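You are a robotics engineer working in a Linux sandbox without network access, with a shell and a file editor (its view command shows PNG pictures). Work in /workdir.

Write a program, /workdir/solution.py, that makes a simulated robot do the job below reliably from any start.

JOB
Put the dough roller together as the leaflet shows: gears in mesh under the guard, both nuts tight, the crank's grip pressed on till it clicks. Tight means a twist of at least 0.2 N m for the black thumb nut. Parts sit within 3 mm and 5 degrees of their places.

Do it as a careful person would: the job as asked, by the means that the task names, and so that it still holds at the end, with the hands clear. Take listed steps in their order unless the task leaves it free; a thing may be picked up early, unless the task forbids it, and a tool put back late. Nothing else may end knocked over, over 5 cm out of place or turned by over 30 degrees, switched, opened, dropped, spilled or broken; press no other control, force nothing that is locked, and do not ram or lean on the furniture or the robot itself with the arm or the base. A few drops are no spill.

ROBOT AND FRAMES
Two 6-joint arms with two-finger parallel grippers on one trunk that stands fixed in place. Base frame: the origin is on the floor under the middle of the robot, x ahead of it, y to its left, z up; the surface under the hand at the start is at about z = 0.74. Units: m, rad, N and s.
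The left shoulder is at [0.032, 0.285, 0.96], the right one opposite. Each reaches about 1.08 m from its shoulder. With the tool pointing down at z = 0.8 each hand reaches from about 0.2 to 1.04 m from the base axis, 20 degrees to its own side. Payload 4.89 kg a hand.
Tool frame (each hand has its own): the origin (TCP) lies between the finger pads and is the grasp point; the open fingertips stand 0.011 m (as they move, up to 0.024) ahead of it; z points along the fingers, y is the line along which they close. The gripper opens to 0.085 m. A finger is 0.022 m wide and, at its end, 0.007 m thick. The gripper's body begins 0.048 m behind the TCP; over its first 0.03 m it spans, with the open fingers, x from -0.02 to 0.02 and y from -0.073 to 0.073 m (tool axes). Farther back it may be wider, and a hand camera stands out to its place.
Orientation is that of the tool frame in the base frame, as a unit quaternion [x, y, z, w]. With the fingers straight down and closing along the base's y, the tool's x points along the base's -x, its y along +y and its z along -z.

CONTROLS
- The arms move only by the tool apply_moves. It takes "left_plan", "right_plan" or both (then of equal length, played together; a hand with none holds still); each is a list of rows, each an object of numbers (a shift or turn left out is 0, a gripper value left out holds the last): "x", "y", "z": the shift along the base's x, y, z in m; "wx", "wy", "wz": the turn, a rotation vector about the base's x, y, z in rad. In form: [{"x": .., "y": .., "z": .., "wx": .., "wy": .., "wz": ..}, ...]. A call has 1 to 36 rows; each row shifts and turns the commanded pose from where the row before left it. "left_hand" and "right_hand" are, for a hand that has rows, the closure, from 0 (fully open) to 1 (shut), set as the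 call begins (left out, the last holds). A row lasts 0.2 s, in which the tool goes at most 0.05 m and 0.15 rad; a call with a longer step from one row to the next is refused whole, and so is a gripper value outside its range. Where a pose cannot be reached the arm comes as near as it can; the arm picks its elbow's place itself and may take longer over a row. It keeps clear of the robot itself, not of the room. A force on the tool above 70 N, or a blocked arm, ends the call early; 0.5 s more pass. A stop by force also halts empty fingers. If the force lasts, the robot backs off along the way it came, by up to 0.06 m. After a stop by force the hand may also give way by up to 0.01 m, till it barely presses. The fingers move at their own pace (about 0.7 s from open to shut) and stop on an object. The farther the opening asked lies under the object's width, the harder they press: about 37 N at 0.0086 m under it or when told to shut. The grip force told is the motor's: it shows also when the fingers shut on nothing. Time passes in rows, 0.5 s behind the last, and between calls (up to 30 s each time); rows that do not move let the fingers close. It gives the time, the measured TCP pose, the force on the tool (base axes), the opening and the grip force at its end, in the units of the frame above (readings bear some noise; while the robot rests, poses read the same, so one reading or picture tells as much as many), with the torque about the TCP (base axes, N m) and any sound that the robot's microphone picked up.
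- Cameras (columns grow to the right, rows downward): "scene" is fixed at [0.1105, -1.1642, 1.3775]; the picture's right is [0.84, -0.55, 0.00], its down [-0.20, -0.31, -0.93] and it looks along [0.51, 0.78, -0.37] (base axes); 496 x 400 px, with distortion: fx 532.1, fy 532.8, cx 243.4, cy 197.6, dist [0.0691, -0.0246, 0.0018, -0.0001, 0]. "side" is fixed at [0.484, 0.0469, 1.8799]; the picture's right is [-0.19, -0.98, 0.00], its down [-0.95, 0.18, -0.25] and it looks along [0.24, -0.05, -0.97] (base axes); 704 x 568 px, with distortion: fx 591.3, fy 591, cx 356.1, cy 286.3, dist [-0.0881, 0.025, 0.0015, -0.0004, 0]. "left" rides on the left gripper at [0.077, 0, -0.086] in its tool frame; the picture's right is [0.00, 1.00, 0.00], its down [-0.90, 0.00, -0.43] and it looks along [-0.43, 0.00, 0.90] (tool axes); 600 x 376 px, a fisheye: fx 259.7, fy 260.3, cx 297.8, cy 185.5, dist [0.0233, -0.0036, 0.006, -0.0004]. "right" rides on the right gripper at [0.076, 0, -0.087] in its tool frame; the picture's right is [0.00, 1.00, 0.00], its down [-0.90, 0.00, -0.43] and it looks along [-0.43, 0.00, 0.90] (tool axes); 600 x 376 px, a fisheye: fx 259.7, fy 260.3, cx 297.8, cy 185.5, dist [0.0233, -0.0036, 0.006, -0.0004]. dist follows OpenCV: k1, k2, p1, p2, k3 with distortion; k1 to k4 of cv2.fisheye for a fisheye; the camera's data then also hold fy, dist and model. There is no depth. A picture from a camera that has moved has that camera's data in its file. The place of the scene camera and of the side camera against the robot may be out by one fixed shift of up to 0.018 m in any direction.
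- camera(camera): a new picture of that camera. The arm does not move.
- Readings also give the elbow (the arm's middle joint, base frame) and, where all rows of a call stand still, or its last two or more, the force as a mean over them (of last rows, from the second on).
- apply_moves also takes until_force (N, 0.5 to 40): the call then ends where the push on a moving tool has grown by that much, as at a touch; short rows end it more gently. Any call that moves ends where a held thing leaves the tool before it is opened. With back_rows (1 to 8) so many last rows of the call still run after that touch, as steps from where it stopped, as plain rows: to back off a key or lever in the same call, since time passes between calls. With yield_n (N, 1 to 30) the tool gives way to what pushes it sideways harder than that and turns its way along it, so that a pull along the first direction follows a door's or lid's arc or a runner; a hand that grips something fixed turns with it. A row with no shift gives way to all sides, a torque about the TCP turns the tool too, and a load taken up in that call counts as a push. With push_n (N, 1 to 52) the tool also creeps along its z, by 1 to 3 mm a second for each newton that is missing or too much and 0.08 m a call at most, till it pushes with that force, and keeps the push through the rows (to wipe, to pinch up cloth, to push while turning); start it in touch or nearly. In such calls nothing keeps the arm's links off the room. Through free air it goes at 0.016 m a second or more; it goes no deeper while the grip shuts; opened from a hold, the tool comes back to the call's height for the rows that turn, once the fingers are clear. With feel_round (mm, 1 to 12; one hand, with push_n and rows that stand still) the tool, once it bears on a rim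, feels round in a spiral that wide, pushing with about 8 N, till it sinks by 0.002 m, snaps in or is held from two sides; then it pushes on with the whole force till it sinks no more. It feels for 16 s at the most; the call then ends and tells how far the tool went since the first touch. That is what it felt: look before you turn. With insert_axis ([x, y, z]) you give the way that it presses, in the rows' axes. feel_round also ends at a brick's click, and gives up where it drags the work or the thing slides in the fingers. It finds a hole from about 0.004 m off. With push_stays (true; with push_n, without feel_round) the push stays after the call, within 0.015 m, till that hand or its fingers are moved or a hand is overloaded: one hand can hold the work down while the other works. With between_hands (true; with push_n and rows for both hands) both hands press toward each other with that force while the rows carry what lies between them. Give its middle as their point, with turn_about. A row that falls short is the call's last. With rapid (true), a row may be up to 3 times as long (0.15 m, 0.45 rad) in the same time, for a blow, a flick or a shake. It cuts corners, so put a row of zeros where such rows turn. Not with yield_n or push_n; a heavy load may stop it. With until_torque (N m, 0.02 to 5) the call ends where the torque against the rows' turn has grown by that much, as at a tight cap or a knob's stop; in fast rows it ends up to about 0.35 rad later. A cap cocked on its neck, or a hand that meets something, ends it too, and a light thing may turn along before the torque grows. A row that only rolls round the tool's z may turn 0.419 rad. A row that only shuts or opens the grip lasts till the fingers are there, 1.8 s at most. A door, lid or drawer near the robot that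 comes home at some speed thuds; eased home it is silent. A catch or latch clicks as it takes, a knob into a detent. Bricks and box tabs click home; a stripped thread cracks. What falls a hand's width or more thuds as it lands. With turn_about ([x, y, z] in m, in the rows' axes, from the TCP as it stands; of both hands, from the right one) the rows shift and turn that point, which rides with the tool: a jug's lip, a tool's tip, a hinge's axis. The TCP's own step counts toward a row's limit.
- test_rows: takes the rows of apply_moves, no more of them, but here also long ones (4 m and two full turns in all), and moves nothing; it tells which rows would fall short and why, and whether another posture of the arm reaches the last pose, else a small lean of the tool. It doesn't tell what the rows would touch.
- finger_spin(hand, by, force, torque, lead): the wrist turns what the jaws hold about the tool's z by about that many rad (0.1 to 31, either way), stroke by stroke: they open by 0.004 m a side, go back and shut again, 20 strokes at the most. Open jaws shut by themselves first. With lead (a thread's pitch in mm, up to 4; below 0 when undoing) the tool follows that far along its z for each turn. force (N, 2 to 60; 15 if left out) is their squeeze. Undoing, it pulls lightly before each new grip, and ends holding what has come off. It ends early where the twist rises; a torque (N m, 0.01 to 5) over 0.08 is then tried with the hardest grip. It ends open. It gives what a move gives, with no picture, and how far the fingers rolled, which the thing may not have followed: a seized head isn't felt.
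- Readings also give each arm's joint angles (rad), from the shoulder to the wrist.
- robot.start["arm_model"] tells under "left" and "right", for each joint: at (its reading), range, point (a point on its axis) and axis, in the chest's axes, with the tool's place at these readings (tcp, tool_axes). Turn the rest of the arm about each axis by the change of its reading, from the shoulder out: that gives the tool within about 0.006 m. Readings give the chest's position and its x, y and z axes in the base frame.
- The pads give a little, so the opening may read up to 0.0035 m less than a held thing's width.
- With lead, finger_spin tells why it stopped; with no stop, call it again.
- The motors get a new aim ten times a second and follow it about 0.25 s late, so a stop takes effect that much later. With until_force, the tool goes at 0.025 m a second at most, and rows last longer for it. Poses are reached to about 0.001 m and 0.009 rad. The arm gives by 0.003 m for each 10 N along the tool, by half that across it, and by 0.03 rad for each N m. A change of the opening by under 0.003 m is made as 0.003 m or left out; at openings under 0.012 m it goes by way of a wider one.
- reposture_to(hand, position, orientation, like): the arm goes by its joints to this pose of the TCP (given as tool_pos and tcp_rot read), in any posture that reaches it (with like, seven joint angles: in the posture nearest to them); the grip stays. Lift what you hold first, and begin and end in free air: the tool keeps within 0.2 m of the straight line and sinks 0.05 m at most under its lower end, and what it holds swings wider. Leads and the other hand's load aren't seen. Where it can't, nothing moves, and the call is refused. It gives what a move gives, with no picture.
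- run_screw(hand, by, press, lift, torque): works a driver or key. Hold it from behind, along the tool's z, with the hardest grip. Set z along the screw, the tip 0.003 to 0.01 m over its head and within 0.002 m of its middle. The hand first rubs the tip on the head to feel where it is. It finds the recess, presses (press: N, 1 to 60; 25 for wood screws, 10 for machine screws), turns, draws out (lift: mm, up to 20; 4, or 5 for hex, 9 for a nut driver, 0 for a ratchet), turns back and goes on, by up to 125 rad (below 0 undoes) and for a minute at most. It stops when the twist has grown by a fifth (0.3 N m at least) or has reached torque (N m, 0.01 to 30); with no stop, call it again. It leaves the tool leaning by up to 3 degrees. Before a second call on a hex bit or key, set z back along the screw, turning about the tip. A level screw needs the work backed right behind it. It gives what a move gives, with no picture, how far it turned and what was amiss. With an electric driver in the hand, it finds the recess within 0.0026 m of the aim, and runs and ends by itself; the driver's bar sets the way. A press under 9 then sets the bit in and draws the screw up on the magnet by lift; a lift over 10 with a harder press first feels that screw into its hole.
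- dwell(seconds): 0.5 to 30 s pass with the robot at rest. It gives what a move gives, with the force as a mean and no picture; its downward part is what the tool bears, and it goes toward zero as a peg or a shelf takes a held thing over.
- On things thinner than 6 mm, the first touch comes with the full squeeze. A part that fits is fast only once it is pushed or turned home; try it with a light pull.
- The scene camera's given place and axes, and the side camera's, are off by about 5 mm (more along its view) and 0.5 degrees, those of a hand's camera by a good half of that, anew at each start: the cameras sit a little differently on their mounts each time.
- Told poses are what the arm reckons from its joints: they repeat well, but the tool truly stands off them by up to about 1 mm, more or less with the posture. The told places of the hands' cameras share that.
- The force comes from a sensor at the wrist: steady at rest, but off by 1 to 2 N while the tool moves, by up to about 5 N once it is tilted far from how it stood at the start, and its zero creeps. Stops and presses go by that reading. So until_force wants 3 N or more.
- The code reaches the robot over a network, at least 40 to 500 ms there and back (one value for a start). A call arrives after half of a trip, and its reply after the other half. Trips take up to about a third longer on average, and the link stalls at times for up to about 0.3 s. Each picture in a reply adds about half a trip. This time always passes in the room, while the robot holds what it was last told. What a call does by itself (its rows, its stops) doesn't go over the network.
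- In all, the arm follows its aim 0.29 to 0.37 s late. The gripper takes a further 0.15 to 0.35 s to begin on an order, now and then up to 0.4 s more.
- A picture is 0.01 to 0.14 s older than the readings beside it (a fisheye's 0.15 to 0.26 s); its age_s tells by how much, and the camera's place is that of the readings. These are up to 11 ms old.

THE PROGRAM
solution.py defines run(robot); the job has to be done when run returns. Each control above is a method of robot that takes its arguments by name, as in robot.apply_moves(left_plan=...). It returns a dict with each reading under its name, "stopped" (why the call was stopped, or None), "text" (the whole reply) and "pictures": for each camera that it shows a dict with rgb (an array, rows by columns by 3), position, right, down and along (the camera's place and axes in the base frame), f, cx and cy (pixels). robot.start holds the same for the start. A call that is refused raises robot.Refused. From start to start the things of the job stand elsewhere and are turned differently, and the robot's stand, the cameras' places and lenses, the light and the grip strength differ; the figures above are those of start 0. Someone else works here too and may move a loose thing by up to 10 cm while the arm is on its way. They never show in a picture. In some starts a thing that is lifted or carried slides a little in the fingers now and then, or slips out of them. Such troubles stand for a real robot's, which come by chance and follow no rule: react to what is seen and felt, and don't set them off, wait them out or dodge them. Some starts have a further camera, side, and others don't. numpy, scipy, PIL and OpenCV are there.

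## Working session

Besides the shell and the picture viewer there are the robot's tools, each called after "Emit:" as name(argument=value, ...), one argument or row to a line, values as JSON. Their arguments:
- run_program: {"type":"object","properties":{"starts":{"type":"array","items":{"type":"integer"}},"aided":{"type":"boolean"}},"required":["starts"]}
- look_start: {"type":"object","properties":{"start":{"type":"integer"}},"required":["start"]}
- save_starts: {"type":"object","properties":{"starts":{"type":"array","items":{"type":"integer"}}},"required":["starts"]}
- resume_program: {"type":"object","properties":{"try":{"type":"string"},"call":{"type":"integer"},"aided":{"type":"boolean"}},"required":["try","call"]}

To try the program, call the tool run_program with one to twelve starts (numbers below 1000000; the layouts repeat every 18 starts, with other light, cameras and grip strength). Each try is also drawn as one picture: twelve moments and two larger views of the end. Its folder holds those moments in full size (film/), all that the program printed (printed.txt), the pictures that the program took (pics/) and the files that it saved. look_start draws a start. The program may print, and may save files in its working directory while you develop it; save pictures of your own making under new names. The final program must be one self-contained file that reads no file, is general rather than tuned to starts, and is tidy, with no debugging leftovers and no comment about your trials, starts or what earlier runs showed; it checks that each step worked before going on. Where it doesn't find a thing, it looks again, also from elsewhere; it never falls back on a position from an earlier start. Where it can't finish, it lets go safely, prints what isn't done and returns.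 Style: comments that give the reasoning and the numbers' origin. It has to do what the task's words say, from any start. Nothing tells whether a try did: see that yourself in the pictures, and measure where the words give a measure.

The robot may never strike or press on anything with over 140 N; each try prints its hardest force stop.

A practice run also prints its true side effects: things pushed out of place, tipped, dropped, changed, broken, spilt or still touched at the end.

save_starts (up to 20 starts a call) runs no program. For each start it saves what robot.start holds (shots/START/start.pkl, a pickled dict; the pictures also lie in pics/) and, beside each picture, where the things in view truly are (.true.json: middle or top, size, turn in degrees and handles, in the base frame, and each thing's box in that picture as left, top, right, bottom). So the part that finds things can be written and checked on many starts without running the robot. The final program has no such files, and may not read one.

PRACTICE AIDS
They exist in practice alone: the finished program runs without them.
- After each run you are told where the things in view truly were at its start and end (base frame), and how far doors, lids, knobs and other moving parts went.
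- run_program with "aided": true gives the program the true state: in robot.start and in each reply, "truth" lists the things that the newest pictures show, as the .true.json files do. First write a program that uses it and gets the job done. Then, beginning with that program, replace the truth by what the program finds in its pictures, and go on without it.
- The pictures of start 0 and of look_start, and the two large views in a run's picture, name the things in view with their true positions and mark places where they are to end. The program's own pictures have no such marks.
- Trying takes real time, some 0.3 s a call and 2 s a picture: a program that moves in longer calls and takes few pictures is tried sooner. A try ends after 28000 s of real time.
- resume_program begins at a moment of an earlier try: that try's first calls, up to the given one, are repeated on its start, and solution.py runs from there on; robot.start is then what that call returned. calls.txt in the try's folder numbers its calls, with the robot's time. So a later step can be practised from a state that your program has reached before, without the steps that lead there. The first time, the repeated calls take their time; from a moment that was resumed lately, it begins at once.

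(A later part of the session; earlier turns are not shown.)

```bash
cd /workdir; cat src/g_kin* src/h_arms* src/i_find*
```

```text
# ---------------------------------------------------------------------------------------------
# The arms' geometry, and what they would hit. These functions take stacks of poses or joints.
# ---------------------------------------------------------------------------------------------

# Link lengths and the right arm's base as robot.start["arm_model"] gives them. The left arm is
# the right one's mirror image. Joints are counted without the dummy third reading.
UPPER_ARM, FOREARM, WRIST_SIDE, WRIST_DROP, HAND_LENGTH = 0.425, 0.392, 0.134, 0.100, 0.242
ARM_BASE = np.array([0.06, -0.42, 0.96])
MIRROR = {"left": np.diag([1.0, -1, 1, 1]), "right": np.eye(4)}
# Inside the true ranges by a margin, and clear of the straight elbow and the straight wrist,
# where small tool moves take large joint moves.
JOINT_LOW = np.array([-1.6, -1.4, 0.28, -1.05, 0.3, -2.98])
JOINT_HIGH = np.array([1.9, 1.8, 2.75, 4.6, np.pi - 0.3, 2.98])
# The hand camera's nominal place: 76 mm to the side, 86 mm back, pitched by 25.5 degrees.
CAMERA_ON_TOOL = shift(0.076, 0, -0.086) @ turn(EY, -25.5) @ turn(EZ, 90)
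FULL_OPENING = 0.085
DOWN = turn(EY, 180)


def dot(a, b):
    return (a * b).sum(-1, keepdims=True)


def arm_plane(heading):
    """The level directions along and across the plane in which the arm folds."""
    return np.cos(heading) * EX + np.sin(heading) * EY, np.cos(heading) * EY - np.sin(heading) * EX


def arm_points(hand, q):
    """The tool's pose, and the shoulder, elbow and wrist points of the links' centre lines."""
    heading, shoulder, fold, wrist_pitch, bend, roll = np.split(np.asarray(q), 6, -1)
    out, side = arm_plane(heading)
    pitch = shoulder + fold - wrist_pitch
    elbow = ARM_BASE + UPPER_ARM * (np.sin(shoulder) * out + np.cos(shoulder) * EZ)
    wrist = elbow + FOREARM * (np.sin(shoulder + fold) * out + np.cos(shoulder + fold) * EZ)
    drop, below = np.cos(pitch) * out - np.sin(pitch) * EZ, -np.sin(pitch) * out - np.cos(pitch) * EZ
    centre = wrist + WRIST_SIDE * side + WRIST_DROP * drop
    z = np.cos(bend) * side + np.sin(bend) * below
    across = np.sin(bend) * side - np.cos(bend) * below
    x, y = np.sin(roll) * across - np.cos(roll) * drop, np.cos(roll) * across + np.sin(roll) * drop
    tool = np.zeros((*heading.shape[:-1], 4, 4))
    tool[..., :3, :], tool[..., 3, 3] = np.stack([x, y, z, centre + HAND_LENGTH * z], -1), 1
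    points = np.stack([ARM_BASE + 0.138 * side, elbow + 0.138 * side, elbow, wrist, wrist - 0.02 * side,
                       wrist + WRIST_SIDE * side - 0.02 * drop, centre], -2)
    return MIRROR[hand] @ tool @ MIRROR[hand], apply(MIRROR[hand], points)


def tool_at(hand, q):
    return arm_points(hand, q)[0]


def joints_for(hand, tool):
    """The joints that put the tool there, elbow up and wrist as at the start; NaN if too far."""
    T = MIRROR[hand] @ tool @ MIRROR[hand]
    x, z = T[..., :3, 0], T[..., :3, 2]
    centre = T[..., :3, 3] - HAND_LENGTH * z - ARM_BASE
    with np.errstate(invalid="ignore"):
        span = np.hypot(centre[..., :1], centre[..., 1:2])
        heading = np.arctan2(centre[..., 1:2], centre[..., :1]) - np.arcsin(WRIST_SIDE / span)
        out, side = arm_plane(heading)
        pitch = np.arctan2(-dot(z, out), -z[..., 2:])
        drop, below = np.cos(pitch) * out - np.sin(pitch) * EZ, -np.sin(pitch) * out - np.cos(pitch) * EZ
        wrist = centre - WRIST_DROP * drop
        r, h = dot(wrist, out), wrist[..., 2:]
        fold = np.arccos((r * r + h * h - UPPER_ARM ** 2 - FOREARM ** 2) / (2 * UPPER_ARM * FOREARM))
    shoulder = np.arctan2(r, h) - np.arctan2(FOREARM * np.sin(fold), UPPER_ARM + FOREARM * np.cos(fold))
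    bend = np.arccos(np.clip(dot(z, side), -1, 1))
    roll = np.arctan2(dot(x, np.sin(bend) * side - np.cos(bend) * below), -dot(x, drop))
    return np.concatenate([heading, shoulder, fold, shoulder + fold - pitch, bend, roll], -1)


def strain(q):
    """0 for a comfortable posture, growing toward the joints' limits, infinite beyond them."""
    room = np.nan_to_num(np.minimum(q - JOINT_LOW, JOINT_HIGH - q), nan=-1.0)
    return np.where(room.min(-1) > 0, (np.maximum(0, 1 - room / 0.4) ** 2).sum(-1), np.inf)


@functools.lru_cache
def hand_spheres(opening):
    """Last wrist link, camera, the box opposite it and the gripper as spheres (x, y, z, radius) in the tool frame."""
    inner, tip = opening / MM / 2, finger_lead(opening) / MM
    rows = [(0, 0, z, 42) for z in range(-115, -250, -30)]
    rows += [(82, 0, -98, 26), (58, 0, -118, 15), (0, 0, -80, 20)]
    rows += [(-44, y, z, 15) for y in (-8, 8) for z in (-100, -118)]
    for s in (1, -1):
        rows += [(x, s * (inner + 3.7), z, 3.7) for x in (-7.3, 0, 7.3)
                 for z in np.linspace(tip - 33.8, tip - 3.7, 5)]
        rows += [(x, s * (inner + y), tip - 0.5, 0.5) for x in (-10.5, 10.5) for y in (0.5, 6.5)]
        rows += [(0, s * (inner + 9), tip - back, 6) for back in (25, 35)]
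        rows += [(x, s * (inner + y), tip - back, 7.5) for x in (-6.5, 6.5) for y, back in ((16, 46), (25.5, 51))]
        rows += [(x, s * (13 + t * (inner - 5.5)), -77.5 + t * (tip + 33), 6.5)
                 for x in (-13, 0, 13) for t in np.linspace(0, 1, 5)]
        rows += [(0, s * (55 + inner / 6), -64 - inner * 0.56, 14), (0, s * 35, -85, 20),
                 (0, s * (40 + inner * 0.6), -55 - inner * 0.2, 13)]
    return np.array(rows, float) * MM


def placed(T, spheres):
    centres = spheres[:, :3] @ np.swapaxes(T[..., :3, :3], -1, -2) + T[..., None, :3, 3]
    return np.concatenate([centres, np.broadcast_to(spheres[:, 3:], (*centres.shape[:-1], 1))], -1)


def link_spheres(points):
    """The arm's links as spheres, a few mm stouter than they look in the pictures."""
    links = [(0, 1, 0.065, 7), (2, 3, 0.05, 9), (4, 5, 0.046, 4), (5, 6, 0.046, 4)]
    centres = np.concatenate([np.linspace(points[..., a, :], points[..., b, :], count, axis=-2)
                              for a, b, _, count in links], -2)
    radii = np.concatenate([np.full((count, 1), radius) for _, _, radius, count in links])
    return np.concatenate([centres, np.broadcast_to(radii, (*centres.shape[:-1], 1))], -1)


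def stout_spheres(hand, q):
    """A whole arm with its open hand, without the fingers' fine detail."""
    tool, points = arm_points(hand, q)
    return np.concatenate([link_spheres(points), placed(tool, STOUT_HAND)], -2)


def sphere_gap(a, b):
    apart = np.linalg.norm(a[..., :, None, :3] - b[..., None, :, :3], axis=-1)
    return (apart - a[..., :, None, 3] - b[..., None, :, 3]).min()


STOUT_HAND = np.r_[[row for row in hand_spheres(0.05) if row[3] > 0.012], [(0, 0, -0.015, 0.04)]]


class Obstacles:
    """The table's plane, the boxes round the solids of (shape, pose) items, and the robot itself."""

    # The robot keeps clear of itself and would stop short of a pose that comes nearer than this.
    ARM_GAP = 0.02
    # Its bench and its trunk, as large as test_rows makes them out to be.
    BODY = Shape([box(-300, 170, -600, 600, 0, 810), box(-250, 150, -90, 90, 810, 1500)], step=500)
    # Clearances are told up to this much.
    RANGE = 0.06

    def __init__(self, items, other_arm=None, room=True):
        """With room false, the items are all that there is."""
        self.floor, self.other_arm = FLOOR if room else -np.inf, other_arm
        frames, halves = [], []
        for shape, T in items + [(self.BODY, np.eye(4))] * room:
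            frames += [T @ shift(*middle) for middle, _ in shape.boxes]
            halves += [half for _, half in shape.boxes]
        frames, self.halves = np.array(frames, np.float32), np.array(halves, np.float32)
        self.axes, self.middles = frames[:, :3, :3], frames[:, :3, 3]
        self.extents = np.einsum("bij,bj->bi", np.abs(self.axes), self.halves)

    def clearance(self, spheres):
        spheres = spheres.reshape(-1, 4).astype(np.float32)
        centres, radii = spheres[:, :3], spheres[:, 3]
        gap = min(self.RANGE, (centres[:, 2] - radii).min() - self.floor)
        low, high = (centres - radii[:, None]).min(0), (centres + radii[:, None]).max(0)
        near = ((self.middles + self.extents > low - gap) & (self.middles - self.extents < high + gap)).all(1)
        if gap > 0 and near.any():
            axes = self.axes[near]
            offsets = centres @ np.concatenate(axes, 1) - np.einsum("bi,bij->bj", self.middles[near], axes).ravel()
            squares = np.maximum(np.abs(offsets) - self.halves[near].ravel(), 0) ** 2
            distances = np.sqrt((squares[:, 0::3] + squares[:, 1::3] + squares[:, 2::3]).min(1))
            gap = min(gap, (distances - radii).min())
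        return gap

    def arm_clearance(self, hand, q):
        """The same for the links, which also have to spare the other arm and their own hand."""
        if not np.isfinite(strain(q)).all():
            return -1.0
        tool, points = arm_points(hand, q)
        links, stout = link_spheres(points), placed(tool, STOUT_HAND)
        gap = min(self.clearance(links), sphere_gap(links[..., :12, :], stout) - self.ARM_GAP)
        if self.other_arm is not None:
            gap = min(gap, sphere_gap(np.concatenate([links, stout], -2), self.other_arm) - self.ARM_GAP)
        return gap


# ---------------------------------------------------------------------------------------------
# Talking to the robot
# ---------------------------------------------------------------------------------------------

class Arms:
    """Moves the hands through absolute poses, and keeps the latest readings."""

    ROWS_PER_CALL = 36

    def __init__(self, robot):
        self.robot, self.reading = robot, robot.start
        self.aim = {hand: self.tool(hand) for hand in HANDS}
        self.sounds = []
        # How each camera sits on its hand as told (a mean, as single readings are rounded),
        # and the correction to that, which calibrate() measures.
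        self.told_mounts = {hand: [] for hand in HANDS}
        self.mounts = {hand: np.eye(4) for hand in HANDS}

    def tool(self, hand):
        return pose(Rotation.from_quat(self.reading[hand + "_tcp_rot"]).as_matrix(), self.reading[hand + "_tool_pos"])

    def joints(self, hand):
        q = joints_for(hand, self.tool(hand))
        return q if np.isfinite(q).all() else np.delete(self.reading[hand + "_joint angles"], 2)

    def opening(self, hand):
        return self.reading[hand + "_grip_width"]

    def force(self, hand):
        return np.array(self.reading[hand + "_wrist_force"])

    def call(self, control, hands, **arguments):
        """Runs a control that moves these hands; tells why it stopped, or None."""
        try:
            self.reading = getattr(self.robot, control)(**arguments)
        except self.robot.Refused as refusal:
            raise Setback(f"the robot refused: {refusal}") from refusal
        if self.reading.get("heard"):
            self.sounds.append(str(self.reading["heard"]))
        for hand in hands:
            # A stop, and any control that steers by itself, leaves the aim at the measured pose.
            if self.reading["stopped"] or control != "apply_moves":
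                self.aim[hand] = self.tool(hand)
        return self.reading["stopped"]

    def follow(self, paths, rest=2, **options):
        """Plays a list of poses for each hand, then rests so many rows, as the arm runs late."""
        paths = {hand: [*path, *[path[-1]] * rest] for hand, path in paths.items()}
        for first in range(0, max(map(len, paths.values())), self.ROWS_PER_CALL):
            plans, ends = {}, {}
            for hand, path in paths.items():
                part = [self.aim[hand], *path[first:first + self.ROWS_PER_CALL]]
                plans[hand + "_plan"] = [dict(zip(("x", "y", "z", "wx", "wy", "wz"), map(float, twist_between(a, b))))
                                         for a, b in zip(part, part[1:])]
                ends[hand] = part[-1]
            stopped = self.call("apply_moves", paths, **plans, **options)
            if stopped:
                return stopped
            self.aim.update(ends)
        return None

    def slide(self, hand, goal, step=0.025, **options):
        return self.follow({hand: line_between(self.aim[hand], goal, step)}, **options)

    def settle(self, hand, goal, lever=0.0):
        """Reaches goal as exactly as the arm can, for a point that far ahead of the TCP.

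        The arm ignores errors under 1 mm and 0.009 rad, but follows a larger step well. So the
        goal is approached from just beyond those bounds, and what is still missing is added."""
        aside = goal @ shift(z=-3 * MM) @ turn(EZ, 1.5)
        for _ in range(3):
            stopped = self.follow({hand: [*line_between(self.aim[hand], aside, 0.02), goal]})
            if stopped:
                return stopped
            miss = twist_between(goal, self.tool(hand))
            if np.linalg.norm(miss[:3] + np.cross(miss[3:], lever * goal[:3, 2])) < 0.45 * MM:
                break
            self.aim[hand] = self.tool(hand)
        return None

    def open_to(self, hand, width):
        """Sets the opening, and waits for the fingers, which may begin up to 0.75 s late."""
        if abs(width - self.opening(hand)) > 3 * MM:
            closure = float(np.clip(1 - width / FULL_OPENING, 0, 1))
            self.follow({hand: [self.aim[hand]]}, rest=4, **{hand + "_hand": closure})

    def look(self, hand, known):
        picture = self.robot.camera(camera=hand)["pictures"][hand]
        view = View(hand, picture, self.mounts, opening=self.opening(hand), known=known)
        self.told_mounts[hand].append(twist_between(CAMERA_ON_TOOL, inverse(self.tool(hand)) @ view.told))
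        view.tool = view.told @ inverse(twisted(CAMERA_ON_TOOL, np.median(self.told_mounts[hand], 0)))
        return view


# ---------------------------------------------------------------------------------------------
# Finding things by outline and colour
# ---------------------------------------------------------------------------------------------

def ramp(value, zero, one):
    return np.clip((value - zero) / (one - zero), 0, 1)


def colour_match(colour, rgb, table):
    """How well pixels match a colour, from 0 to 1. Colours are logarithms of ratios to the table's
    own, which takes out exposure and cast; the bounds enclose what the parts were seen to span."""
    red, light, blue = np.moveaxis(np.log(rgb + 8) - np.log(table + 8), -1, 0)
    red, blue = red - light, blue - light
    cool = blue - red
    if colour == "blue":
        return ramp(cool, 0.25, 0.5)
    if colour == "red":
        return ramp(red, 0.22, 0.38) * ramp(blue, -0.35, -0.2)
    if colour == "gold":
        return ramp(blue, -0.12, -0.3) * ramp(light, 0.1, -0.1)
    if colour == "brown":
        return ramp(red, 0.04, 0.13) * ramp(red, 0.5, 0.38) * ramp(blue, -0.32, -0.2) * ramp(light, -0.25, -0.5)
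    if colour == "dark":
        return ramp(light, -0.2, -0.5) * ramp(cool, -0.05, 0.05) * ramp(cool, 0.5, 0.35)
    if colour == "table":
        return ramp(np.abs(cool), 0.11, 0.05) * ramp(light, -0.5, -0.3)
    if colour == "wood":
        return ramp(cool, -0.06, -0.16) * ramp(light, -0.7, -0.4)
    # Steel and white plastic are just a little cooler than the table, or blown out.
    cooler = np.maximum(ramp(cool, -0.03, 0.08), 0.7 * ramp(rgb.min(-1), 235, 250))
    return cooler * ramp(cool, 0.45, 0.3) * ramp(light, -1.0, -0.6)


class Overhead:
    """What the views show on level planes, as if seen from straight above, in cells of 3 mm."""

    CELL, LAYER, DIRECTIONS = 3 * MM, 8 * MM, 8

    def __init__(self, views, floor, low, high):
        self.views, self.floor, self.low = views, floor, np.array(low)
        self.size = 8 * np.ceil((np.array(high) - low) / self.CELL / 8).astype(int)
        self.maps = {}

    def _warp(self, view, layer):
        """The view's pixels under each cell and their weights, worked out for every eighth cell."""
        x, y = np.meshgrid(*(self.low[k] + self.CELL * (np.arange(0, self.size[k], 8) + 3.5) for k in (0, 1)),
                           indexing="ij")
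        points = np.stack([x, y, 0 * x + self.floor + layer * self.LAYER], -1)
        sight = points - view.camera[:3, 3]
        slant = (sight[..., :2] ** 2).sum(-1) / sight[..., 2] ** 2
        weight = view.worth * np.exp(-slant) / (sight ** 2).sum(-1) * (sight @ view.camera[:3, 2] > 0)
        pixels, weight = (cv2.resize(a.astype(np.float32), tuple(map(int, self.size[::-1])))
                          for a in (view.project(points), weight))
        return pixels, weight * cv2.remap(view.open_pixels, pixels, None, cv2.INTER_NEAREST)

    def _blend(self, layer, measure):
        total, weights = 0, 1e-3
        for view in self.views:
            pixels, weight = self._warp(view, layer)
            if weight.max() > 0:
                total, weights = total + measure(view, pixels) * weight[..., None], weights + weight
        return total / weights[..., None] if np.ndim(total) else np.zeros((*self.size, 2), np.float32)

    @staticmethod
    def _edge_field(view, pixels):
        """Gradients with doubled angles, so that both signs agree, and with their length capped."""
        flat = cv2.remap(view.smooth, pixels, None, cv2.INTER_LINEAR)
        dx, dy = cv2.Sobel(flat, -1, 0, 1, scale=0.125), cv2.Sobel(flat, -1, 1, 0, scale=0.125)
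        xx, yy, xy = (cv2.transform(p, np.ones((1, 3))) for p in (dx * dx, dy * dy, dx * dy))
        return np.dstack([xx - yy, 2 * xy]) / (xx + yy + 10.0 ** 2)[..., None]

    def evidence(self, layer, channel):
        """A map, from 0 to 255, of a colour (by name) or of edges (by their normal's direction)."""
        if (layer, channel) not in self.maps:
            if isinstance(channel, str):
                found = {channel: self._blend(layer, lambda view, pixels: cv2.remap(
                    view.colour(channel), pixels, None, cv2.INTER_LINEAR)[..., None])[..., 0]}
            else:
                field = self._blend(layer, self._edge_field)
                found = {k: 255 * cv2.dilate(field @ np.float32([np.cos(a), np.sin(a)]), np.ones((3, 3)))
                         for k, a in enumerate(np.arange(self.DIRECTIONS) * 2 * np.pi / self.DIRECTIONS)}
            self.maps.update({(layer, k): np.clip(v, 0, 255).astype(np.uint8) for k, v in found.items()})
        return self.maps[layer, channel]

    def _mean_evidence(self, points, channels):
        """For each cell, the mean evidence at these points, taken from that cell."""
        total = np.zeros(self.size, np.uint16)
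        for (i, j), z, channel in zip(np.round(points[:, :2] / self.CELL).astype(int), points[:, 2], channels):
            rows, columns = self.size
            source = self.evidence(int(round(z / self.LAYER)), channel)
            total[max(-i, 0):rows - max(i, 0), max(-j, 0):columns - max(j, 0)] += \
                source[max(i, 0):rows - max(-i, 0), max(j, 0):columns - max(-j, 0)]
        return total * np.float32(1 / 255 / len(points))

    def proposals(self, kind, rest, count, free):
        """The likeliest poses of a kind that lies this way, at cells whose middles pass free()."""
        eye = apply(inverse(rest), 0.7 * EZ)
        points, tangents = kind.shape.outline(eye)
        level = (np.abs(tangents @ rest[2, :3]) < 0.3) & ~kind.shape.hides(eye, points)
        points, tangents = (some(a[level], 60) for a in (points, tangents))
        patches = [(colour, apply(rest, some(inner, 20))) for colour, inner in kind.patches]
        for _, inner in patches:
            inner[:, 2] = np.round(inner[:, 2] / self.LAYER / 2) * self.LAYER * 2
        # Turns in steps that move the farthest point by two cells.
        span = np.linalg.norm(apply(rest, points)[:, :2], axis=1).max()
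        best, best_yaw = np.zeros(self.size, np.float32), np.zeros(self.size, np.float32)
        for yaw in np.linspace(0, 360, max(24, int(np.pi * span / self.CELL)), endpoint=False):
            T = turn(EZ, yaw) @ rest
            along = tangents @ T[:3, :3].T
            normals = np.round(np.arctan2(along[:, 0], -along[:, 1]) / np.pi * self.DIRECTIONS).astype(int)
            score = self._mean_evidence(apply(T, points), (normals % self.DIRECTIONS).tolist())
            for colour, inner in patches:
                score *= 0.15 + self._mean_evidence(apply(turn(EZ, yaw), inner), [colour] * len(inner))
            best_yaw[score > best] = yaw
            best = np.maximum(best, score)
        # Likenesses in the leaflet's print or on the next table have none of our table round them.
        around = (span + 0.02) * np.array([T[:3, 0] for T in spun(EZ, 16)])
        best *= 0.3 + 0.7 * ramp(self._mean_evidence(around, ["table"] * 16), 0.1, 0.45)
        cells = np.argwhere((best == cv2.dilate(best, np.ones((7, 7)))) & (best > 0.05))
        cells = cells[np.argsort(-best[tuple(cells.T)])][:400]
        spots = np.c_[self.low + cells * self.CELL, np.full(len(cells), self.floor)]
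        keep = free(spots + apply(rest, kind.shape.middle))
        return [(best[i, j], shift(*spot) @ turn(EZ, best_yaw[i, j]) @ rest)
                for (i, j), spot in zip(cells[keep][:count], spots[keep])]


def some(rows, count):
    return rows[np.linspace(0, len(rows) - 1, min(count, len(rows))).astype(int)]


def best_views(kind, T, views, others, count):
    """The views that show the most of a thing, and the largest."""
    points = apply(T, some(kind.patches[0][1], 20))
    worth = [view.worth * view.pixels_per_metre(points.mean(0)) ** 2 * view.free(points, others).mean()
             for view in views]
    return [views[k] for k in np.argsort(worth)[::-1][:count] if worth[k] > 0.1 * max(worth)]


def judge(kind, T, views, others):
    """How well the views bear out a kind at T, from 0 to 1, and the weight of the evidence.

    The weight grows with each edge sample that is found and shrinks with each that is missing,
    so it tells between two poses that look much alike."""
    support = np.concatenate([np.zeros(0)] + [edge_support(kind.shape, T, view, others)[0] for view in views])
    shares = []
    for colour, points in kind.patches:
        points = apply(T, points)
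        matches = [view.sample(view.colour(colour), view.project(points[free])[None])[0] / 255
                   for view in views for free in [view.free(points, others)] if free.any()]
        shares += [np.concatenate(matches).mean()] if matches else []
    if len(support) < 8:
        return 0.0, -1e3
    return support.mean() * np.sqrt(min(shares, default=1)), (support - 0.4).sum()


def credit(kind, T, view, others):
    """A score that tells between the ways in which a thing may lie. Each cell of the picture counts
    once: for the pose if it shows the edge or the colour that it should, else against it."""
    support, pixels = edge_support(kind.shape, T, view, others)
    cells, numbers = np.unique(np.round(pixels / view.CELL), axis=0, return_inverse=True)
    best = np.zeros(len(cells))
    np.maximum.at(best, numbers.ravel(), support)
    colour, camera = kind.patches[0][0], inverse(T) @ view.camera
    # Pale parts are too like the table for their outline to tell anything.
    if colour == "pale":
        return (best - 0.4).sum()
    pixels, rays = view.cells
    depths = kind.shape.entry(camera[:3, 3], apply(camera, rays), 0)
    shown = depths < 1
    shown[shown] = view.free(apply(view.camera, rays[shown] * (depths[shown, None] - MM)), others)
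    return (best - 0.4).sum() + (view.colour(colour)[tuple(pixels[shown].T)] / 255 - 0.5).sum()


def flipped(kind, T, rests):
    """The other ways in which a thing could lie in the same box, of those that are allowed."""
    middle = shift(*kind.shape.middle)
    for axis in np.eye(3):
        flip = middle @ turn(axis, 180) @ inverse(middle)
        if not kind.alike(flip, np.eye(4)):
            for S, rest in itertools.product(kind.turns, rests):
                # The turn from the resting pose has to be one about the vertical, or nearly.
                tip = T @ flip @ S @ inverse(rest)
                if tip[2, 2] > np.cos(np.radians(12)):
                    x, y, _ = apply(T, kind.shape.middle)
                    yield pose(levelled(tip)[:3, :3], (x, y, kind.footing(T) - kind.footing(rest))) @ rest
                    break


def refine(kind, T, views, others, off, rests=(), askew=0.15, lead=0.0):
    """Fits a thing that lies within off (mm) of T and within askew (mm and degrees) of its height
    and level, also the other ways round that rests allow, over which earlier views give T a lead
    in credit. Returns the best pose, its quality and its lead."""
    give = (off, off, askew, askew, askew, 8)
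    reaches = [reach for reach in (12, 8, 5, 3) if reach <= off] + [2, 1]
    T = fit(kind.shape, T, views, others, give, reaches)
    rivals = [T] + [fit(kind.shape, U, views, others, give, reaches[-3:]) for U in flipped(kind, T, rests)]
    if len(rivals) > 1:
        credits = np.array([sum(credit(kind, U, view, others) for view in views) + lead * (U is T) for U in rivals])
        T, lead = rivals[credits.argmax()], np.diff(np.sort(credits))[-1]
    return T, judge(kind, T, views, others)[0], lead


def fit_roll(kind, T, views, others, rolls):
    """A roller's pose, turned about its axis as its teeth show; the fit starts from each of the rolls."""
    rivals = [fit(kind.shape, T @ turn(EX, roll), views, others, (0.5, 0.3, 0.3, 5, 0.2, 0.2), (1.5, 1, 0.7),
                  T[:3, :3]) for roll in rolls]
    return max(rivals, key=lambda U: judge(kind, U, views, others)[1])


def calibrate(shape, T, views, others, mounts):
    """Fits the frame's pose and both cameras' mounts to many views of it; returns the pose.

    Each view may also be off by itself a little, as the told tool pose is by up to 1 mm."""
    sizes = [(8, 8, 0.3, 0.03, 0.03, 3)] + [(4, 4, 4, 0.3, 0.3, 0.3)] * 2 + [(0.4, 0.4, 0.4, 0.04, 0.04, 0.04)] * len(views)
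    prior = (1.5 / (np.array(sizes) * np.repeat([MM, np.pi / 180], 3))).ravel() ** 2
    total = np.zeros(len(prior))
    for count, reach in enumerate((9, 7, 5, 4, 3, 2, 2, 2)):
        if count % 3 == 0:
            edges = [view.visible_edges(shape, T, others) for view in views]
        blocks = []
        for k, (view, samples) in enumerate(zip(views, edges)):
            if len(samples[0]):
                points, rates, offsets, strength = view.edge_terms(T, samples, reach)
                rows = np.zeros((len(points), len(sizes), 6))
                rows[:, 0] = twist_rows(points, rates, T[:3, 3])
                rows[:, 1 + HANDS.index(view.name)] = rows[:, 3 + k] = \
                    -twist_rows(points, rates, view.camera[:3, 3]) @ np.kron(np.eye(2), view.camera[:3, :3])
                blocks.append(np.c_[rows.reshape(len(points), -1), offsets, strength])
        terms = np.concatenate(blocks)
        step, _ = robust_step(terms[:, :-2], *terms[:, -2:].T, max(0.5, reach / 3), prior, -total)
        total += step
        frame_step, *steps = step.reshape(-1, 6)
        T = twisted(T, frame_step)
        for hand, twist in zip(HANDS, steps):
            mounts[hand] = mounts[hand] @ twisted(np.eye(4), twist)
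        for view, twist in zip(views, steps[2:]):
            view.slack = view.slack @ twisted(np.eye(4), twist)
    return T
```

```bash
cd /workdir; cat src/j_world* src/k_mover* src/l_plan*
```

```text
# ---------------------------------------------------------------------------------------------
# What is where
# ---------------------------------------------------------------------------------------------

class Thing:
    def __init__(self, kind, T, quality=1.0, lead=0.0):
        """quality and lead are what refine() made of the views that showed it."""
        self.kind, self.pose, self.quality, self.lead = kind, T, quality, lead
        # Its pose in the frame's axes, once it has been fitted.
        self.seat = None
        # Whether it has fallen, and so may lie askew.
        self.fallen = False

    @property
    def middle(self):
        return apply(self.pose, self.kind.shape.middle)


class World:
    """The things on the table, as last seen."""

    # Where things are looked for, from (x, y) to (x, y): a little more than the arms can reach.
    AREA = (0.15, -0.8), (1.25, 0.85)

    def __init__(self):
        self.kinds, self.things = Kinds(), []
        # Until the leaflet, the tallest thing, is found, it may be anywhere beyond the shoulders.
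        self.unseen = [(Shape([box(290, 1300, -1000, 1000, 0, 275)], step=500), shift(z=FLOOR))]
        # The lines (normal and offset) round that part of the table on which things were seen to stand.
        self.bounds = None

    def all(self, kind):
        return [thing for thing in self.things if thing.kind is kind]

    @property
    def frame(self):
        return self.all(self.kinds.frame)[0]

    @property
    def fitted(self):
        return [thing for thing in self.things if thing.seat is not None]

    @property
    def loose(self):
        return [thing for thing in self.things if thing.seat is None and thing.kind not in self.kinds.fixtures]

    def items(self, *without):
        return [(thing.kind.shape, thing.pose) for thing in self.things if thing not in without]

    def move(self, thing, T):
        """Notes a new pose; the frame takes along what is fitted to it."""
        thing.pose = T
        if thing.kind is self.kinds.frame:
            for part in self.fitted:
                part.pose = T @ part.seat
        elif thing.seat is not None:
            thing.seat = inverse(self.frame.pose) @ T

    def mark_bounds(self):
        corners = np.concatenate([apply(T, shape.corners) for shape, T in self.items()])
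        self.bounds = ConvexHull(corners[:, :2]).equations

    def inland(self, points):
        """How far points lie within the bounds."""
        return -(points[..., :2] @ self.bounds[:, :2].T + self.bounds[:, 2]).max(-1)

    def ground(self, points, without):
        """The height over the table of the frame's base or the board that lies at each point, else 0."""
        heights = np.zeros(len(points))
        for thing in self.things:
            if thing.kind in (self.kinds.frame, self.kinds.rack, self.kinds.board) and thing not in without:
                middle, half = thing.kind.shape.boxes[0]
                heights[(np.abs(apply(inverse(thing.pose), points) - middle) < half)[:, :2].all(1)] = 2 * half[2]
        return heights

    def dropped(self, thing):
        """The pose at which a thing would first meet something if it sank straight down."""
        points, others = apply(thing.pose, thing.kind.spheres[:, :3]), self.items(thing)
        for down in np.arange(2 * MM, 1, 2 * MM):
            sunk = points - down * EZ
            # Fits are tight, so a graze does not count.
            if min([sunk[:, 2].min() - FLOOR] + [shape.distance(apply(inverse(T), sunk)).min()
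                                                 for shape, T in others]) < -1.5 * MM:
                break
        return moved(thing.pose, (2 * MM - down) * EZ)

    def search(self, kind, overhead, rests, count, without=(), hints=(), fallen=False):
        """Things of this kind that are not yet known, as the views show them, the best first."""
        others, off = self.items(*without), 12 if kind.shape.radius > 0.2 else 8
        lifts, tilts = [0], [np.zeros(3)]
        if fallen:
            # What has fallen may lie or lean on the flat things, or have stayed up on the machine.
            lifts += [0.012, 0.024] + [kind.footing(T) - FLOOR - sag for T in hints for sag in (0, 0.02)
                                       if kind.footing(T) > FLOOR + 0.05]
            tilts += [min(0.45, 0.014 / kind.shape.radius) * axis for axis in (EX, -EX, EY, -EY)]

        def supported(points, rest):
            return points + EZ * self.ground(points, without)[:, None] * (kind.footing(rest) < MM)

        def free(points):
            gaps = [shape.distance(apply(inverse(T), points)) for shape, T in others]
            return np.min(gaps + [np.ones(len(points))], 0) > 0.3 * np.ptp(kind.shape.corners, axis=0).min()

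        proposals = []
        for lift in lifts:
            found = [(score, pose(T[:3, :3], supported(T[None, :3, 3], rest)[0])) for rest in shift(z=lift) @ rests
                     for score, T in overhead.proposals(kind, rest, count, lambda at: free(supported(at, rest)))]
            proposals += sorted(found, key=lambda proposal: -proposal[0])[:count // 2 if lift else count]
        proposals += [(proposals[0][0] if proposals else 1.0, T) for T in hints]
        ranked, middle = [], shift(*kind.shape.middle)
        for score, T in proposals:
            views = best_views(kind, T, overhead.views, others, 5)
            for tilt in tilts if views else ():
                start = twisted(T @ middle, np.r_[0, 0, 0, tilt]) @ inverse(middle)
                thing = Thing(kind, *refine(kind, start, views, others, off, rests, 6 if fallen else 0.15))
                # What is nearly hidden would be borne out by any one edge.
                thing.quality *= ramp(max(view.share_shown(kind.shape, thing.pose, others) for view in views), 0.2, 0.4)
                ranked.append((thing.quality * np.sqrt(score), thing))
        # A fit may end on a better find, or on a part of the same look that is known already.
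        rollers = self.kinds.drive, self.kinds.top
        things, twins = [], [thing for thing in self.things if thing not in without
                             and thing.kind in (rollers if kind in rollers else (kind,))]
        for _, thing in sorted(ranked, key=lambda pair: -pair[0]):
            if all(np.linalg.norm(thing.middle - other.middle) > 0.02 for other in things + twins):
                things.append(thing)
        return things


# ---------------------------------------------------------------------------------------------
# Getting about
# ---------------------------------------------------------------------------------------------

# An idle arm waits folded at its own side, out of the other one's way.
PARKED = joints_for("right", shift(0.3, -0.62, 1.2) @ DOWN)


def raised(q, angle):
    """The posture with the shoulder drawn back and the tool's direction kept."""
    return q - angle * np.array([0, 1, 0, 1, 0, 0])


def joint_line(hand, a, b, step, swing):
    """Postures after a up to b, so close that the tool goes at most step (m) and swing (rad)."""
    count = 2
    while True:
        postures = np.linspace(a, b, count + 1)
        tools = tool_at(hand, postures)
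        steps = np.linalg.norm(np.diff(tools[:, :3, 3], axis=0), axis=1)
        cosines = (np.einsum("nij,nij->n", tools[1:, :3, :3], tools[:-1, :3, :3]) - 1) / 2
        excess = max(steps.max() / step, np.arccos(min(1, cosines.min())) / swing)
        if excess <= 1:
            return postures[1:]
        count = int(count * excess) + 1


@functools.lru_cache
def viewpoints(distance, elevations):
    """Tool poses whose camera sees the origin 12 degrees above the picture's middle, past the fingers."""
    return np.array([turn(EZ, azimuth) @ turn(EY, 90 + elevation) @ shift(z=-distance) @ turn(EZ, roll)
                     @ turn(EX, -12) @ inverse(CAMERA_ON_TOOL) for elevation in elevations
                     for azimuth in range(0, 360, 30) for roll in range(0, 360, 30)])


class Trip:
    """Finds a free way between two postures: the postures after start, up to the goal, or None."""

    # Long ways are gone this high over the table: above the guard, the tallest loose part,
    # in case somebody has put it elsewhere.
    HEIGHT = 0.16
    # A load is kept lower where there is room, so that it neither falls hard nor rolls far if it
    # slips. It gets a wider berth there, as it may have swung in the fingers.
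    LOAD_HEIGHTS = 0.05, 0.075, 0.1, 0.125
    MARGIN, LOAD_MARGIN = 0.012, 0.025

    def __init__(self, hand, goal, spheres, obstacles, start):
        """The spheres cover the hand and its load."""
        self.hand, self.start, self.goal, self.spheres, self.obstacles = hand, start, goal, spheres, obstacles

    def _room(self, postures):
        # Work on a part may have left the arm a little beyond the joint ranges that plans keep to.
        within = np.clip(postures, JOINT_LOW + 1e-3, JOINT_HIGH - 1e-3)
        return min(self.obstacles.clearance(placed(tool_at(self.hand, postures), self.spheres)),
                   self.obstacles.arm_clearance(self.hand, within))

    def _height(self, a, b=None):
        """The least height of hand and load over the table, in a posture or on the way to another."""
        postures = a if b is None else np.linspace(a, b, 12)
        return placed(tool_at(self.hand, postures), self.spheres)[..., 2].min() - 0.004 - FLOOR

    def _clear(self, a, b, margin=MARGIN):
        # Near an end that is itself close to something, it is enough not to come closer.
        gap = min([1] + [self._room(end) for end in (a, b) if end is self.start or end is self.goal])
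        margin = min(margin, 0.8 * gap, gap - 0.5 * MM)
        postures = joint_line(self.hand, a, b, 0.015, 0.1)
        return all(self._room(part) > margin for part in np.array_split(postures, len(postures) // 8 + 1))

    def _shifted(self, q, by):
        return joints_for(self.hand, moved(tool_at(self.hand, q), by))

    def _aloft(self, q, extra, straight):
        """A posture at the height for long ways: straight up if that is asked and in reach, else swung up."""
        above = self._shifted(q, EZ * (max(0, self.HEIGHT - self._height(q)) + 0.4 * extra))
        if straight and np.isfinite(strain(above)):
            return above
        enough = (angle for angle in np.arange(0, 0.9, 0.03) if self._height(raised(q, angle)) > self.HEIGHT)
        return raised(q, next(enough, 0.9) + extra)

    def low_start(self):
        """The postures for a load's first stretch: straight toward the goal and low, for as far as there is room."""
        if self._height(self.start) > self.LOAD_HEIGHTS[-1]:
            return []
        way, tools = [self.start], tool_at(self.hand, np.array([self.start, self.goal]))
        stations = [self.start, *joint_line(self.hand, self.start, self.goal, 0.05, 0.4)]
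        for q, spot in zip(stations, np.linspace(*tools[:, :3, 3], len(stations))):
            onto_line = (spot - tool_at(self.hand, q)[:3, 3]) * (1, 1, 0)
            for height in self.LOAD_HEIGHTS:
                low = self._shifted(q, onto_line + (height - self._height(q)) * EZ)
                if (np.isfinite(strain(low)) and np.abs(low - q).max() < 1.5
                        and self._room(low) > self.LOAD_MARGIN and self._clear(way[-1], low, self.LOAD_MARGIN)):
                    way.append(low)
                    break
            else:
                break
        return way[1:]

    def direct_way(self):
        twist = twist_between(*tool_at(self.hand, np.array([self.start, self.goal])))
        short = np.linalg.norm(twist[:2]) < 0.06 and np.linalg.norm(twist[3:]) < 0.52
        if (short or self._height(self.start, self.goal) > self.HEIGHT) and self._clear(self.start, self.goal):
            return [self.goal]

    def high_way(self):
        """Ways grow from both ends until two of them can be joined: first simply higher and higher,
        then with ever wider detours."""
        random, trees = np.random.default_rng(0), ([[self.start]], [[self.goal]])
        for attempt, (own, other) in itertools.product(range(250), (trees, trees[::-1])):
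            spread = max(0, attempt - 11) / 250 * np.array([0.6, 0.6, 0.9, 0.9, 0.9, 1.5])
            way = own[random.integers(len(own)) if attempt > 40 and attempt % 2 else 0]
            via = self._aloft(way[-1], 0.08 * (attempt % 6), attempt % 12 < 6) + spread * random.normal(size=6)
            if np.isfinite(strain(via)) and self._height(via) > self.HEIGHT - 0.01 and self._clear(way[-1], via):
                own.append(way + [via])
                for back in other[1:][-2:]:
                    if self._height(via, back[-1]) > self.HEIGHT - 0.01 and self._clear(via, back[-1]):
                        whole = own[-1] + back[::-1]
                        return whole[1:] if own is trees[0] else whole[-2::-1]


class Mover:
    """Takes the arms from pose to pose without touching anything."""

    def __init__(self, arms, world):
        self.arms, self.world = arms, world
        # For each hand, None or the thing that it holds and that thing's pose in the tool frame.
        self.loads = {hand: None for hand in HANDS}
        # The tool poses at which something went wrong: the next attempt had better be different.
        self.troubles = []

    def wariness(self, tools):
        """A cost for each of the tool poses: 2 for every trouble within some 3 cm and 15 degrees of it."""
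        costs = np.zeros(tools.shape[:-2])
        for T in self.troubles:
            cosines = ((tools[..., :3, :3] * T[:3, :3]).sum((-1, -2)) - 1) / 2
            costs += 2 * np.exp(20 * (cosines - 1) - ((tools[..., :3, 3] - T[:3, 3]) ** 2).sum(-1) / 0.04 ** 2)
        return costs

    def obstacles(self, hand, *without, other_at=None):
        """What this hand has to spare; the other arm counts where it is, or in the postures given."""
        held = [load[0] for load in self.loads.values() if load]
        other = OTHER[hand]
        other_arm = stout_spheres(other, self.arms.joints(other) if other_at is None else other_at).reshape(-1, 4)
        return Obstacles(self.world.items(*held, *without) + self.world.unseen, other_arm)

    def _spheres(self, hand):
        spheres = hand_spheres(self.arms.opening(hand))
        if self.loads[hand]:
            thing, in_hand = self.loads[hand]
            spheres = np.r_[spheres, placed(in_hand, thing.kind.spheres)]
        return spheres

    def route(self, hand, goal):
        """The way to the joints goal as legs, each a list of postures, after which the arm pauses."""
        trip = functools.partial(Trip, hand, goal, self._spheres(hand), self.obstacles(hand))
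        start = self.arms.joints(hand)
        low = trip(start).low_start() if self.loads[hand] and not trip(start).direct_way() else []
        for legs in [[low[:1], low[1:]]] * (len(low) > 2) + [[]]:
            rest = trip(low[-1] if legs else start)
            way = rest.direct_way() or rest.high_way()
            if way:
                return legs + [[q] for q in way]
        self.troubles.append(tool_at(hand, goal))
        raise Setback("there is no free way for the arm")

    def go(self, hand, goal, alone=True):
        """Brings the tool to goal; the other arm makes room first, unless it is wanted where it is."""
        if alone:
            self.park(OTHER[hand])
        joints = joints_for(hand, goal)
        if not np.isfinite(strain(joints)):
            raise Setback("a pose is out of reach")
        # Rows stay under the robot's limits of 0.05 m and 0.15 rad; loads are carried more slowly.
        step = 0.028 if self.loads[hand] else 0.047
        path, last = line_between(self.arms.aim[hand], self.arms.tool(hand), step), self.arms.joints(hand)
        for leg in self.route(hand, joints):
            for posture in leg:
                if np.abs(posture - last).max() > 1e-3:
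                    path += list(tool_at(hand, joint_line(hand, last, posture, step, 0.135)))
                last = posture
            # The arm runs late, and would cut the corner.
            path.append(path[-1])
        stopped = self.arms.follow({hand: path + [goal]}, rest=1)
        distance, angle = gap_between(self.arms.tool(hand), goal)
        if stopped or distance > 0.008 or angle > 3:
            self.troubles.append(goal)
            raise Setback(stopped or "the arm fell short of a pose")

    def park(self, hand):
        if np.abs(self.arms.joints(hand) - PARKED).max() > 0.05:
            self.go(hand, tool_at(hand, PARKED), alone=False)

    def gripper(self, hand):
        return gripper_shape(self.arms.opening(hand)), self.arms.tool(hand)

    def look(self, hand):
        if self.loads[hand]:
            thing, in_hand = self.loads[hand]
            thing.pose = self.arms.tool(hand) @ in_hand
        return self.arms.look(hand, self.world.items())

    def look_at(self, points, distance, elevations, hands=HANDS, unlike=(), through=(), beside=None):
        """An empty hand's picture of one or more points from that far, if possible from other sides than the
        views in unlike. The things in through may stand in the line of sight. The other arm is parked
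        first, unless beside holds the postures that it is at work in."""
        points = np.reshape(points, (-1, 3))
        target, lowest = points.mean(0), FLOOR + Trip.HEIGHT * (1 if beside is None else 0.5)
        tools = moved(viewpoints(distance, elevations), target)
        cameras = tools @ CAMERA_ON_TOOL
        costs, postures = [], []
        for hand in hands:
            postures.append(joints_for(hand, tools))
            cost = strain(postures[-1]) + 0.15 * np.nan_to_num(np.abs(postures[-1] - self.arms.joints(hand))).sum(1)
            cost += 5 * np.linalg.norm(apply(MIRROR[hand], ARM_BASE) - target)
            for view in unlike:
                same_side = unit(cameras[:, :3, 3] - target) @ unit(view.camera[:3, 3] - target)
                same_roll = cameras[:, :3, 0] @ view.camera[:3, 0]
                cost += 3 * np.exp(4 * (same_side - 1)) + 1.5 * np.exp(1.5 * (same_roll - 1))
            costs.append(cost + 1.5 * (1 + tools[:, 2, 2]) + self.wariness(tools))
        blockers = self.world.items(*through) + ([] if beside is None else [self.gripper(OTHER[hands[0]])])
        obstacles = [self.obstacles(hand, other_at=PARKED if beside is None else beside) for hand in hands]

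        def shown(eye):
            """The share of the points that show from there. A single point has to do so by a margin."""
            return 1 - np.mean(np.any([np.zeros(len(points))] + [
                shape.hides(apply(inverse(T), eye), apply(inverse(T), points), 0.005 if len(points) == 1 else 0.001)
                for shape, T in blockers], 0))

        for k, n in zip(*np.unravel_index(np.argsort(costs, axis=None), np.shape(costs))):
            if not np.isfinite(costs[k][n]):
                break
            hand, spheres = hands[k], placed(tools[n], hand_spheres(FULL_OPENING))
            if (spheres[:, 2].min() > lowest
                    and min(obstacles[k].clearance(spheres), obstacles[k].arm_clearance(hand, postures[k][n])) > 0.03
                    and shown(cameras[n, :3, 3]) > 0.4):
                self.go(hand, tools[n], alone=beside is None)
                self.arms.open_to(hand, FULL_OPENING)
                return self.look(hand)
        if distance < 0.5:
            return self.look_at(points, distance + 0.06, elevations, hands, unlike, through, beside)
        if beside is None and through is not self.world.things:
            # Something that lies deep between others shows at least in part from right above.
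            return self.look_at(points, 0.26, (70, 85), HANDS, unlike, self.world.things)
        raise Setback("no camera can be brought to look there")


# ---------------------------------------------------------------------------------------------
# Choosing hands and grasps
# ---------------------------------------------------------------------------------------------

class Stop:
    """A pose at which a part is taken or let go, and what each grasp of each hand costs there.

    Costs start as lower bounds from reach and lean. The slow test for room is made on demand."""

    # The open hand comes and goes along its fingers, over this length.
    RUN_IN = 0.045
    # The gap on either side between the open fingers and the part: the widest that fits is used.
    PLAYS = 0.009, 0.004

    def __init__(self, kind, T, items, way=(0.045 * EZ,), liking=None):
        """way holds the shifts from T that the part comes through, the farthest first. liking gives
        further costs of tool poses. The other arm is parked meanwhile."""
        self.kind, self.pose, self.items, self.way = kind, T, items, np.reshape(way, (-1, 3))
        tools = (T @ kind.turns)[:, None] @ kind.grasps
        # The wrist would meet the table at more than 65 degrees from the vertical.
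        upright = -tools[..., 2, 2]
        costs = np.where(upright > 0.42, kind.grasp_costs + 3 * (1 - upright), np.inf)
        for width in np.unique(kind.widths):
            spheres = hand_spheres(width)
            lowest = (tools[..., 2, :3] @ spheres[:, :3].T - spheres[:, 3]).min(-1) + tools[..., 2, 3]
            costs[(kind.widths == width) & (lowest < FLOOR + MM)] = np.inf
        costs = costs + (liking(tools) if liking else 0)
        self.costs = np.array([costs + strain(joints_for(hand, tools)) for hand in HANDS], np.float32)
        self.best, self.plays = self.costs.min(1), {}

    def shun(self, wariness):
        """Adds the costs that wariness gives for the tool poses; returns the stop."""
        self.costs += wariness((self.pose @ self.kind.turns)[:, None] @ self.kind.grasps)
        self.best = self.costs.min(1)
        return self

    def obstacles(self):
        return {hand: Obstacles(self.items, stout_spheres(OTHER[hand], PARKED)) for hand in HANDS}

    def only(self, hand, other_at=PARKED):
        """Leaves the stop to one hand, while the other arm is in that posture; returns the stop."""
        self.obstacles[hand] = Obstacles(self.items, stout_spheres(OTHER[hand], other_at))
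        self.costs[HANDS.index(OTHER[hand])] = np.inf
        self.best = self.costs.min(1)
        return self

    def choice(self, h, j):
        """The cheapest variant of grasp j for hand h: the part's pose under its symmetry, and the play."""
        m = self.costs[h, :, j].argmin()
        return self.pose @ self.kind.turns[m], self.plays[h, m, j]

    def settled(self, h, j):
        """Whether the cost of this grasp is exact; if it is not, one more variant is tested."""
        m = self.costs[h, :, j].argmin()
        if (h, m, j) in self.plays:
            return True
        tool = self.pose @ self.kind.turns[m] @ self.kind.grasps[j]
        cost, self.plays[h, m, j] = self._crowding(HANDS[h], tool, self.kind.widths[j])
        self.costs[h, m, j] += cost
        self.best[h, j] = self.costs[h, :, j].min()
        return False

    def _crowding(self, hand, tool, width):
        obstacles = self.obstacles[hand]
        corners = np.r_[self.way, np.zeros((1, 3))]
        shifts = np.concatenate([np.linspace(a, b, 3, endpoint=False) for a, b in zip(corners, corners[1:])]
                                + [corners[-1:]])
        carried = np.array([moved(tool, by) for by in shifts])
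        backed = np.array([tool @ shift(z=-back) for back in np.linspace(0, self.RUN_IN, 4)])
        gap = obstacles.clearance(placed(carried, hand_spheres(width)))
        if gap > MM and obstacles.arm_clearance(hand, joints_for(hand, np.r_[carried[::3], backed[-1:]])) > 0.012:
            for play in self.PLAYS:
                open_gap = obstacles.clearance(placed(backed, hand_spheres(width + 2 * play)))
                if open_gap > (3 * MM if play > self.PLAYS[-1] else MM):
                    return 2 * (1 - ramp(min(gap, open_gap), 0, 7 * MM)) ** 2 + 0.3 * (play < self.PLAYS[0]), play
        return np.inf, 0.0

    def cheapest(self):
        """The cost, hand and grasp of the best way to hold the part here."""
        while True:
            h, j = np.unravel_index(self.best.argmin(), self.best.shape)
            if not np.isfinite(self.best[h, j]) or self.settled(h, j):
                return self.best[h, j], h, j


def taking_stop(thing, items):
    """The stop at which a loose part is taken: straight up, unless it has to be drawn from under something."""
    kind = thing.kind
    points = apply(thing.pose, np.r_[kind.spheres[:, :3], kind.patches[0][1]])
    near = [(shape, inverse(T)) for shape, T in items
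            if np.linalg.norm(apply(T, shape.middle) - thing.middle) < shape.radius + kind.shape.radius + 0.1]

    def gaps(shifts):
        swept = (points + np.reshape(shifts, (-1, 1, 3))).reshape(-1, 3)
        return np.array([shape.distance(apply(into, swept)).min() for shape, into in near])

    # It may pass as close as it lies, but no closer.
    least, rise = np.minimum(gaps(np.zeros(3)) - MM, 2 * MM), np.linspace(0.004, 0.08, 20)[:, None] * EZ
    if (gaps(rise) < least).any():
        for side in (reach * S[:3, 0] for reach in (0.025, 0.05) for S in spun(EZ, 12)):
            if (gaps(np.r_[np.linspace(0, side, 12) + MM * EZ, side + rise]) >= least).all():
                stop = Stop(kind, thing.pose, items, [side + Stop.RUN_IN * EZ, side + MM * EZ])
                if np.isfinite(stop.cheapest()[0]):
                    return stop
    return Stop(kind, thing.pose, items)


# Setting a part down and taking it anew is worth this much awkwardness.
REGRASP_COST = 6.0


def plan_carries(start, goals, waysides=(), most=3):
    """The cheapest chain of carries from start to one of the goals, by way of the wayside stops.
    Returns its cost and a list of (from, to, hand, grasp), which is empty if there is no chain."""
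    stops = [*goals, *waysides]
    table = np.array([stop.best for stop in stops]).reshape(len(stops), -1)
    while True:
        # rests[k] holds, for each stop, the cost from there on with at most k more carries.
        rests = [np.where(np.arange(len(stops)) < len(goals), 0, np.inf)]
        for _ in range(most - 1 if waysides else 0):
            onward = (table + (table + rests[-1][:, None]).min(0)).min(1) + REGRASP_COST
            rests.append(np.minimum(rests[0], onward))
        chain, here, total = [], start, None
        for rest in rests[::-1]:
            costs = here.best.ravel() + table + rest[:, None]
            k, grasp = np.unravel_index(costs.argmin(), costs.shape)
            total = costs[k, grasp] if total is None else total
            if not np.isfinite(total):
                return total, []
            chain.append((here, stops[k], *np.unravel_index(grasp, here.best.shape)))
            here = stops[k]
            if k < len(goals):
                break
        if all(stop.settled(h, j) for *ends, h, j in chain for stop in ends):
            return total, chain
        for _, stop, _, _ in chain:
            table[stops.index(stop)] = stop.best.ravel()


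def best_chain(start, goal, waysides):
    """The same for one goal. waysides(kind) gives the wayside stops; it is only asked if they might help."""
    cost, chain = plan_carries(start, [goal])
    return (cost, chain) if cost < 1.5 * REGRASP_COST else plan_carries(start, [goal], waysides(start.kind))
```

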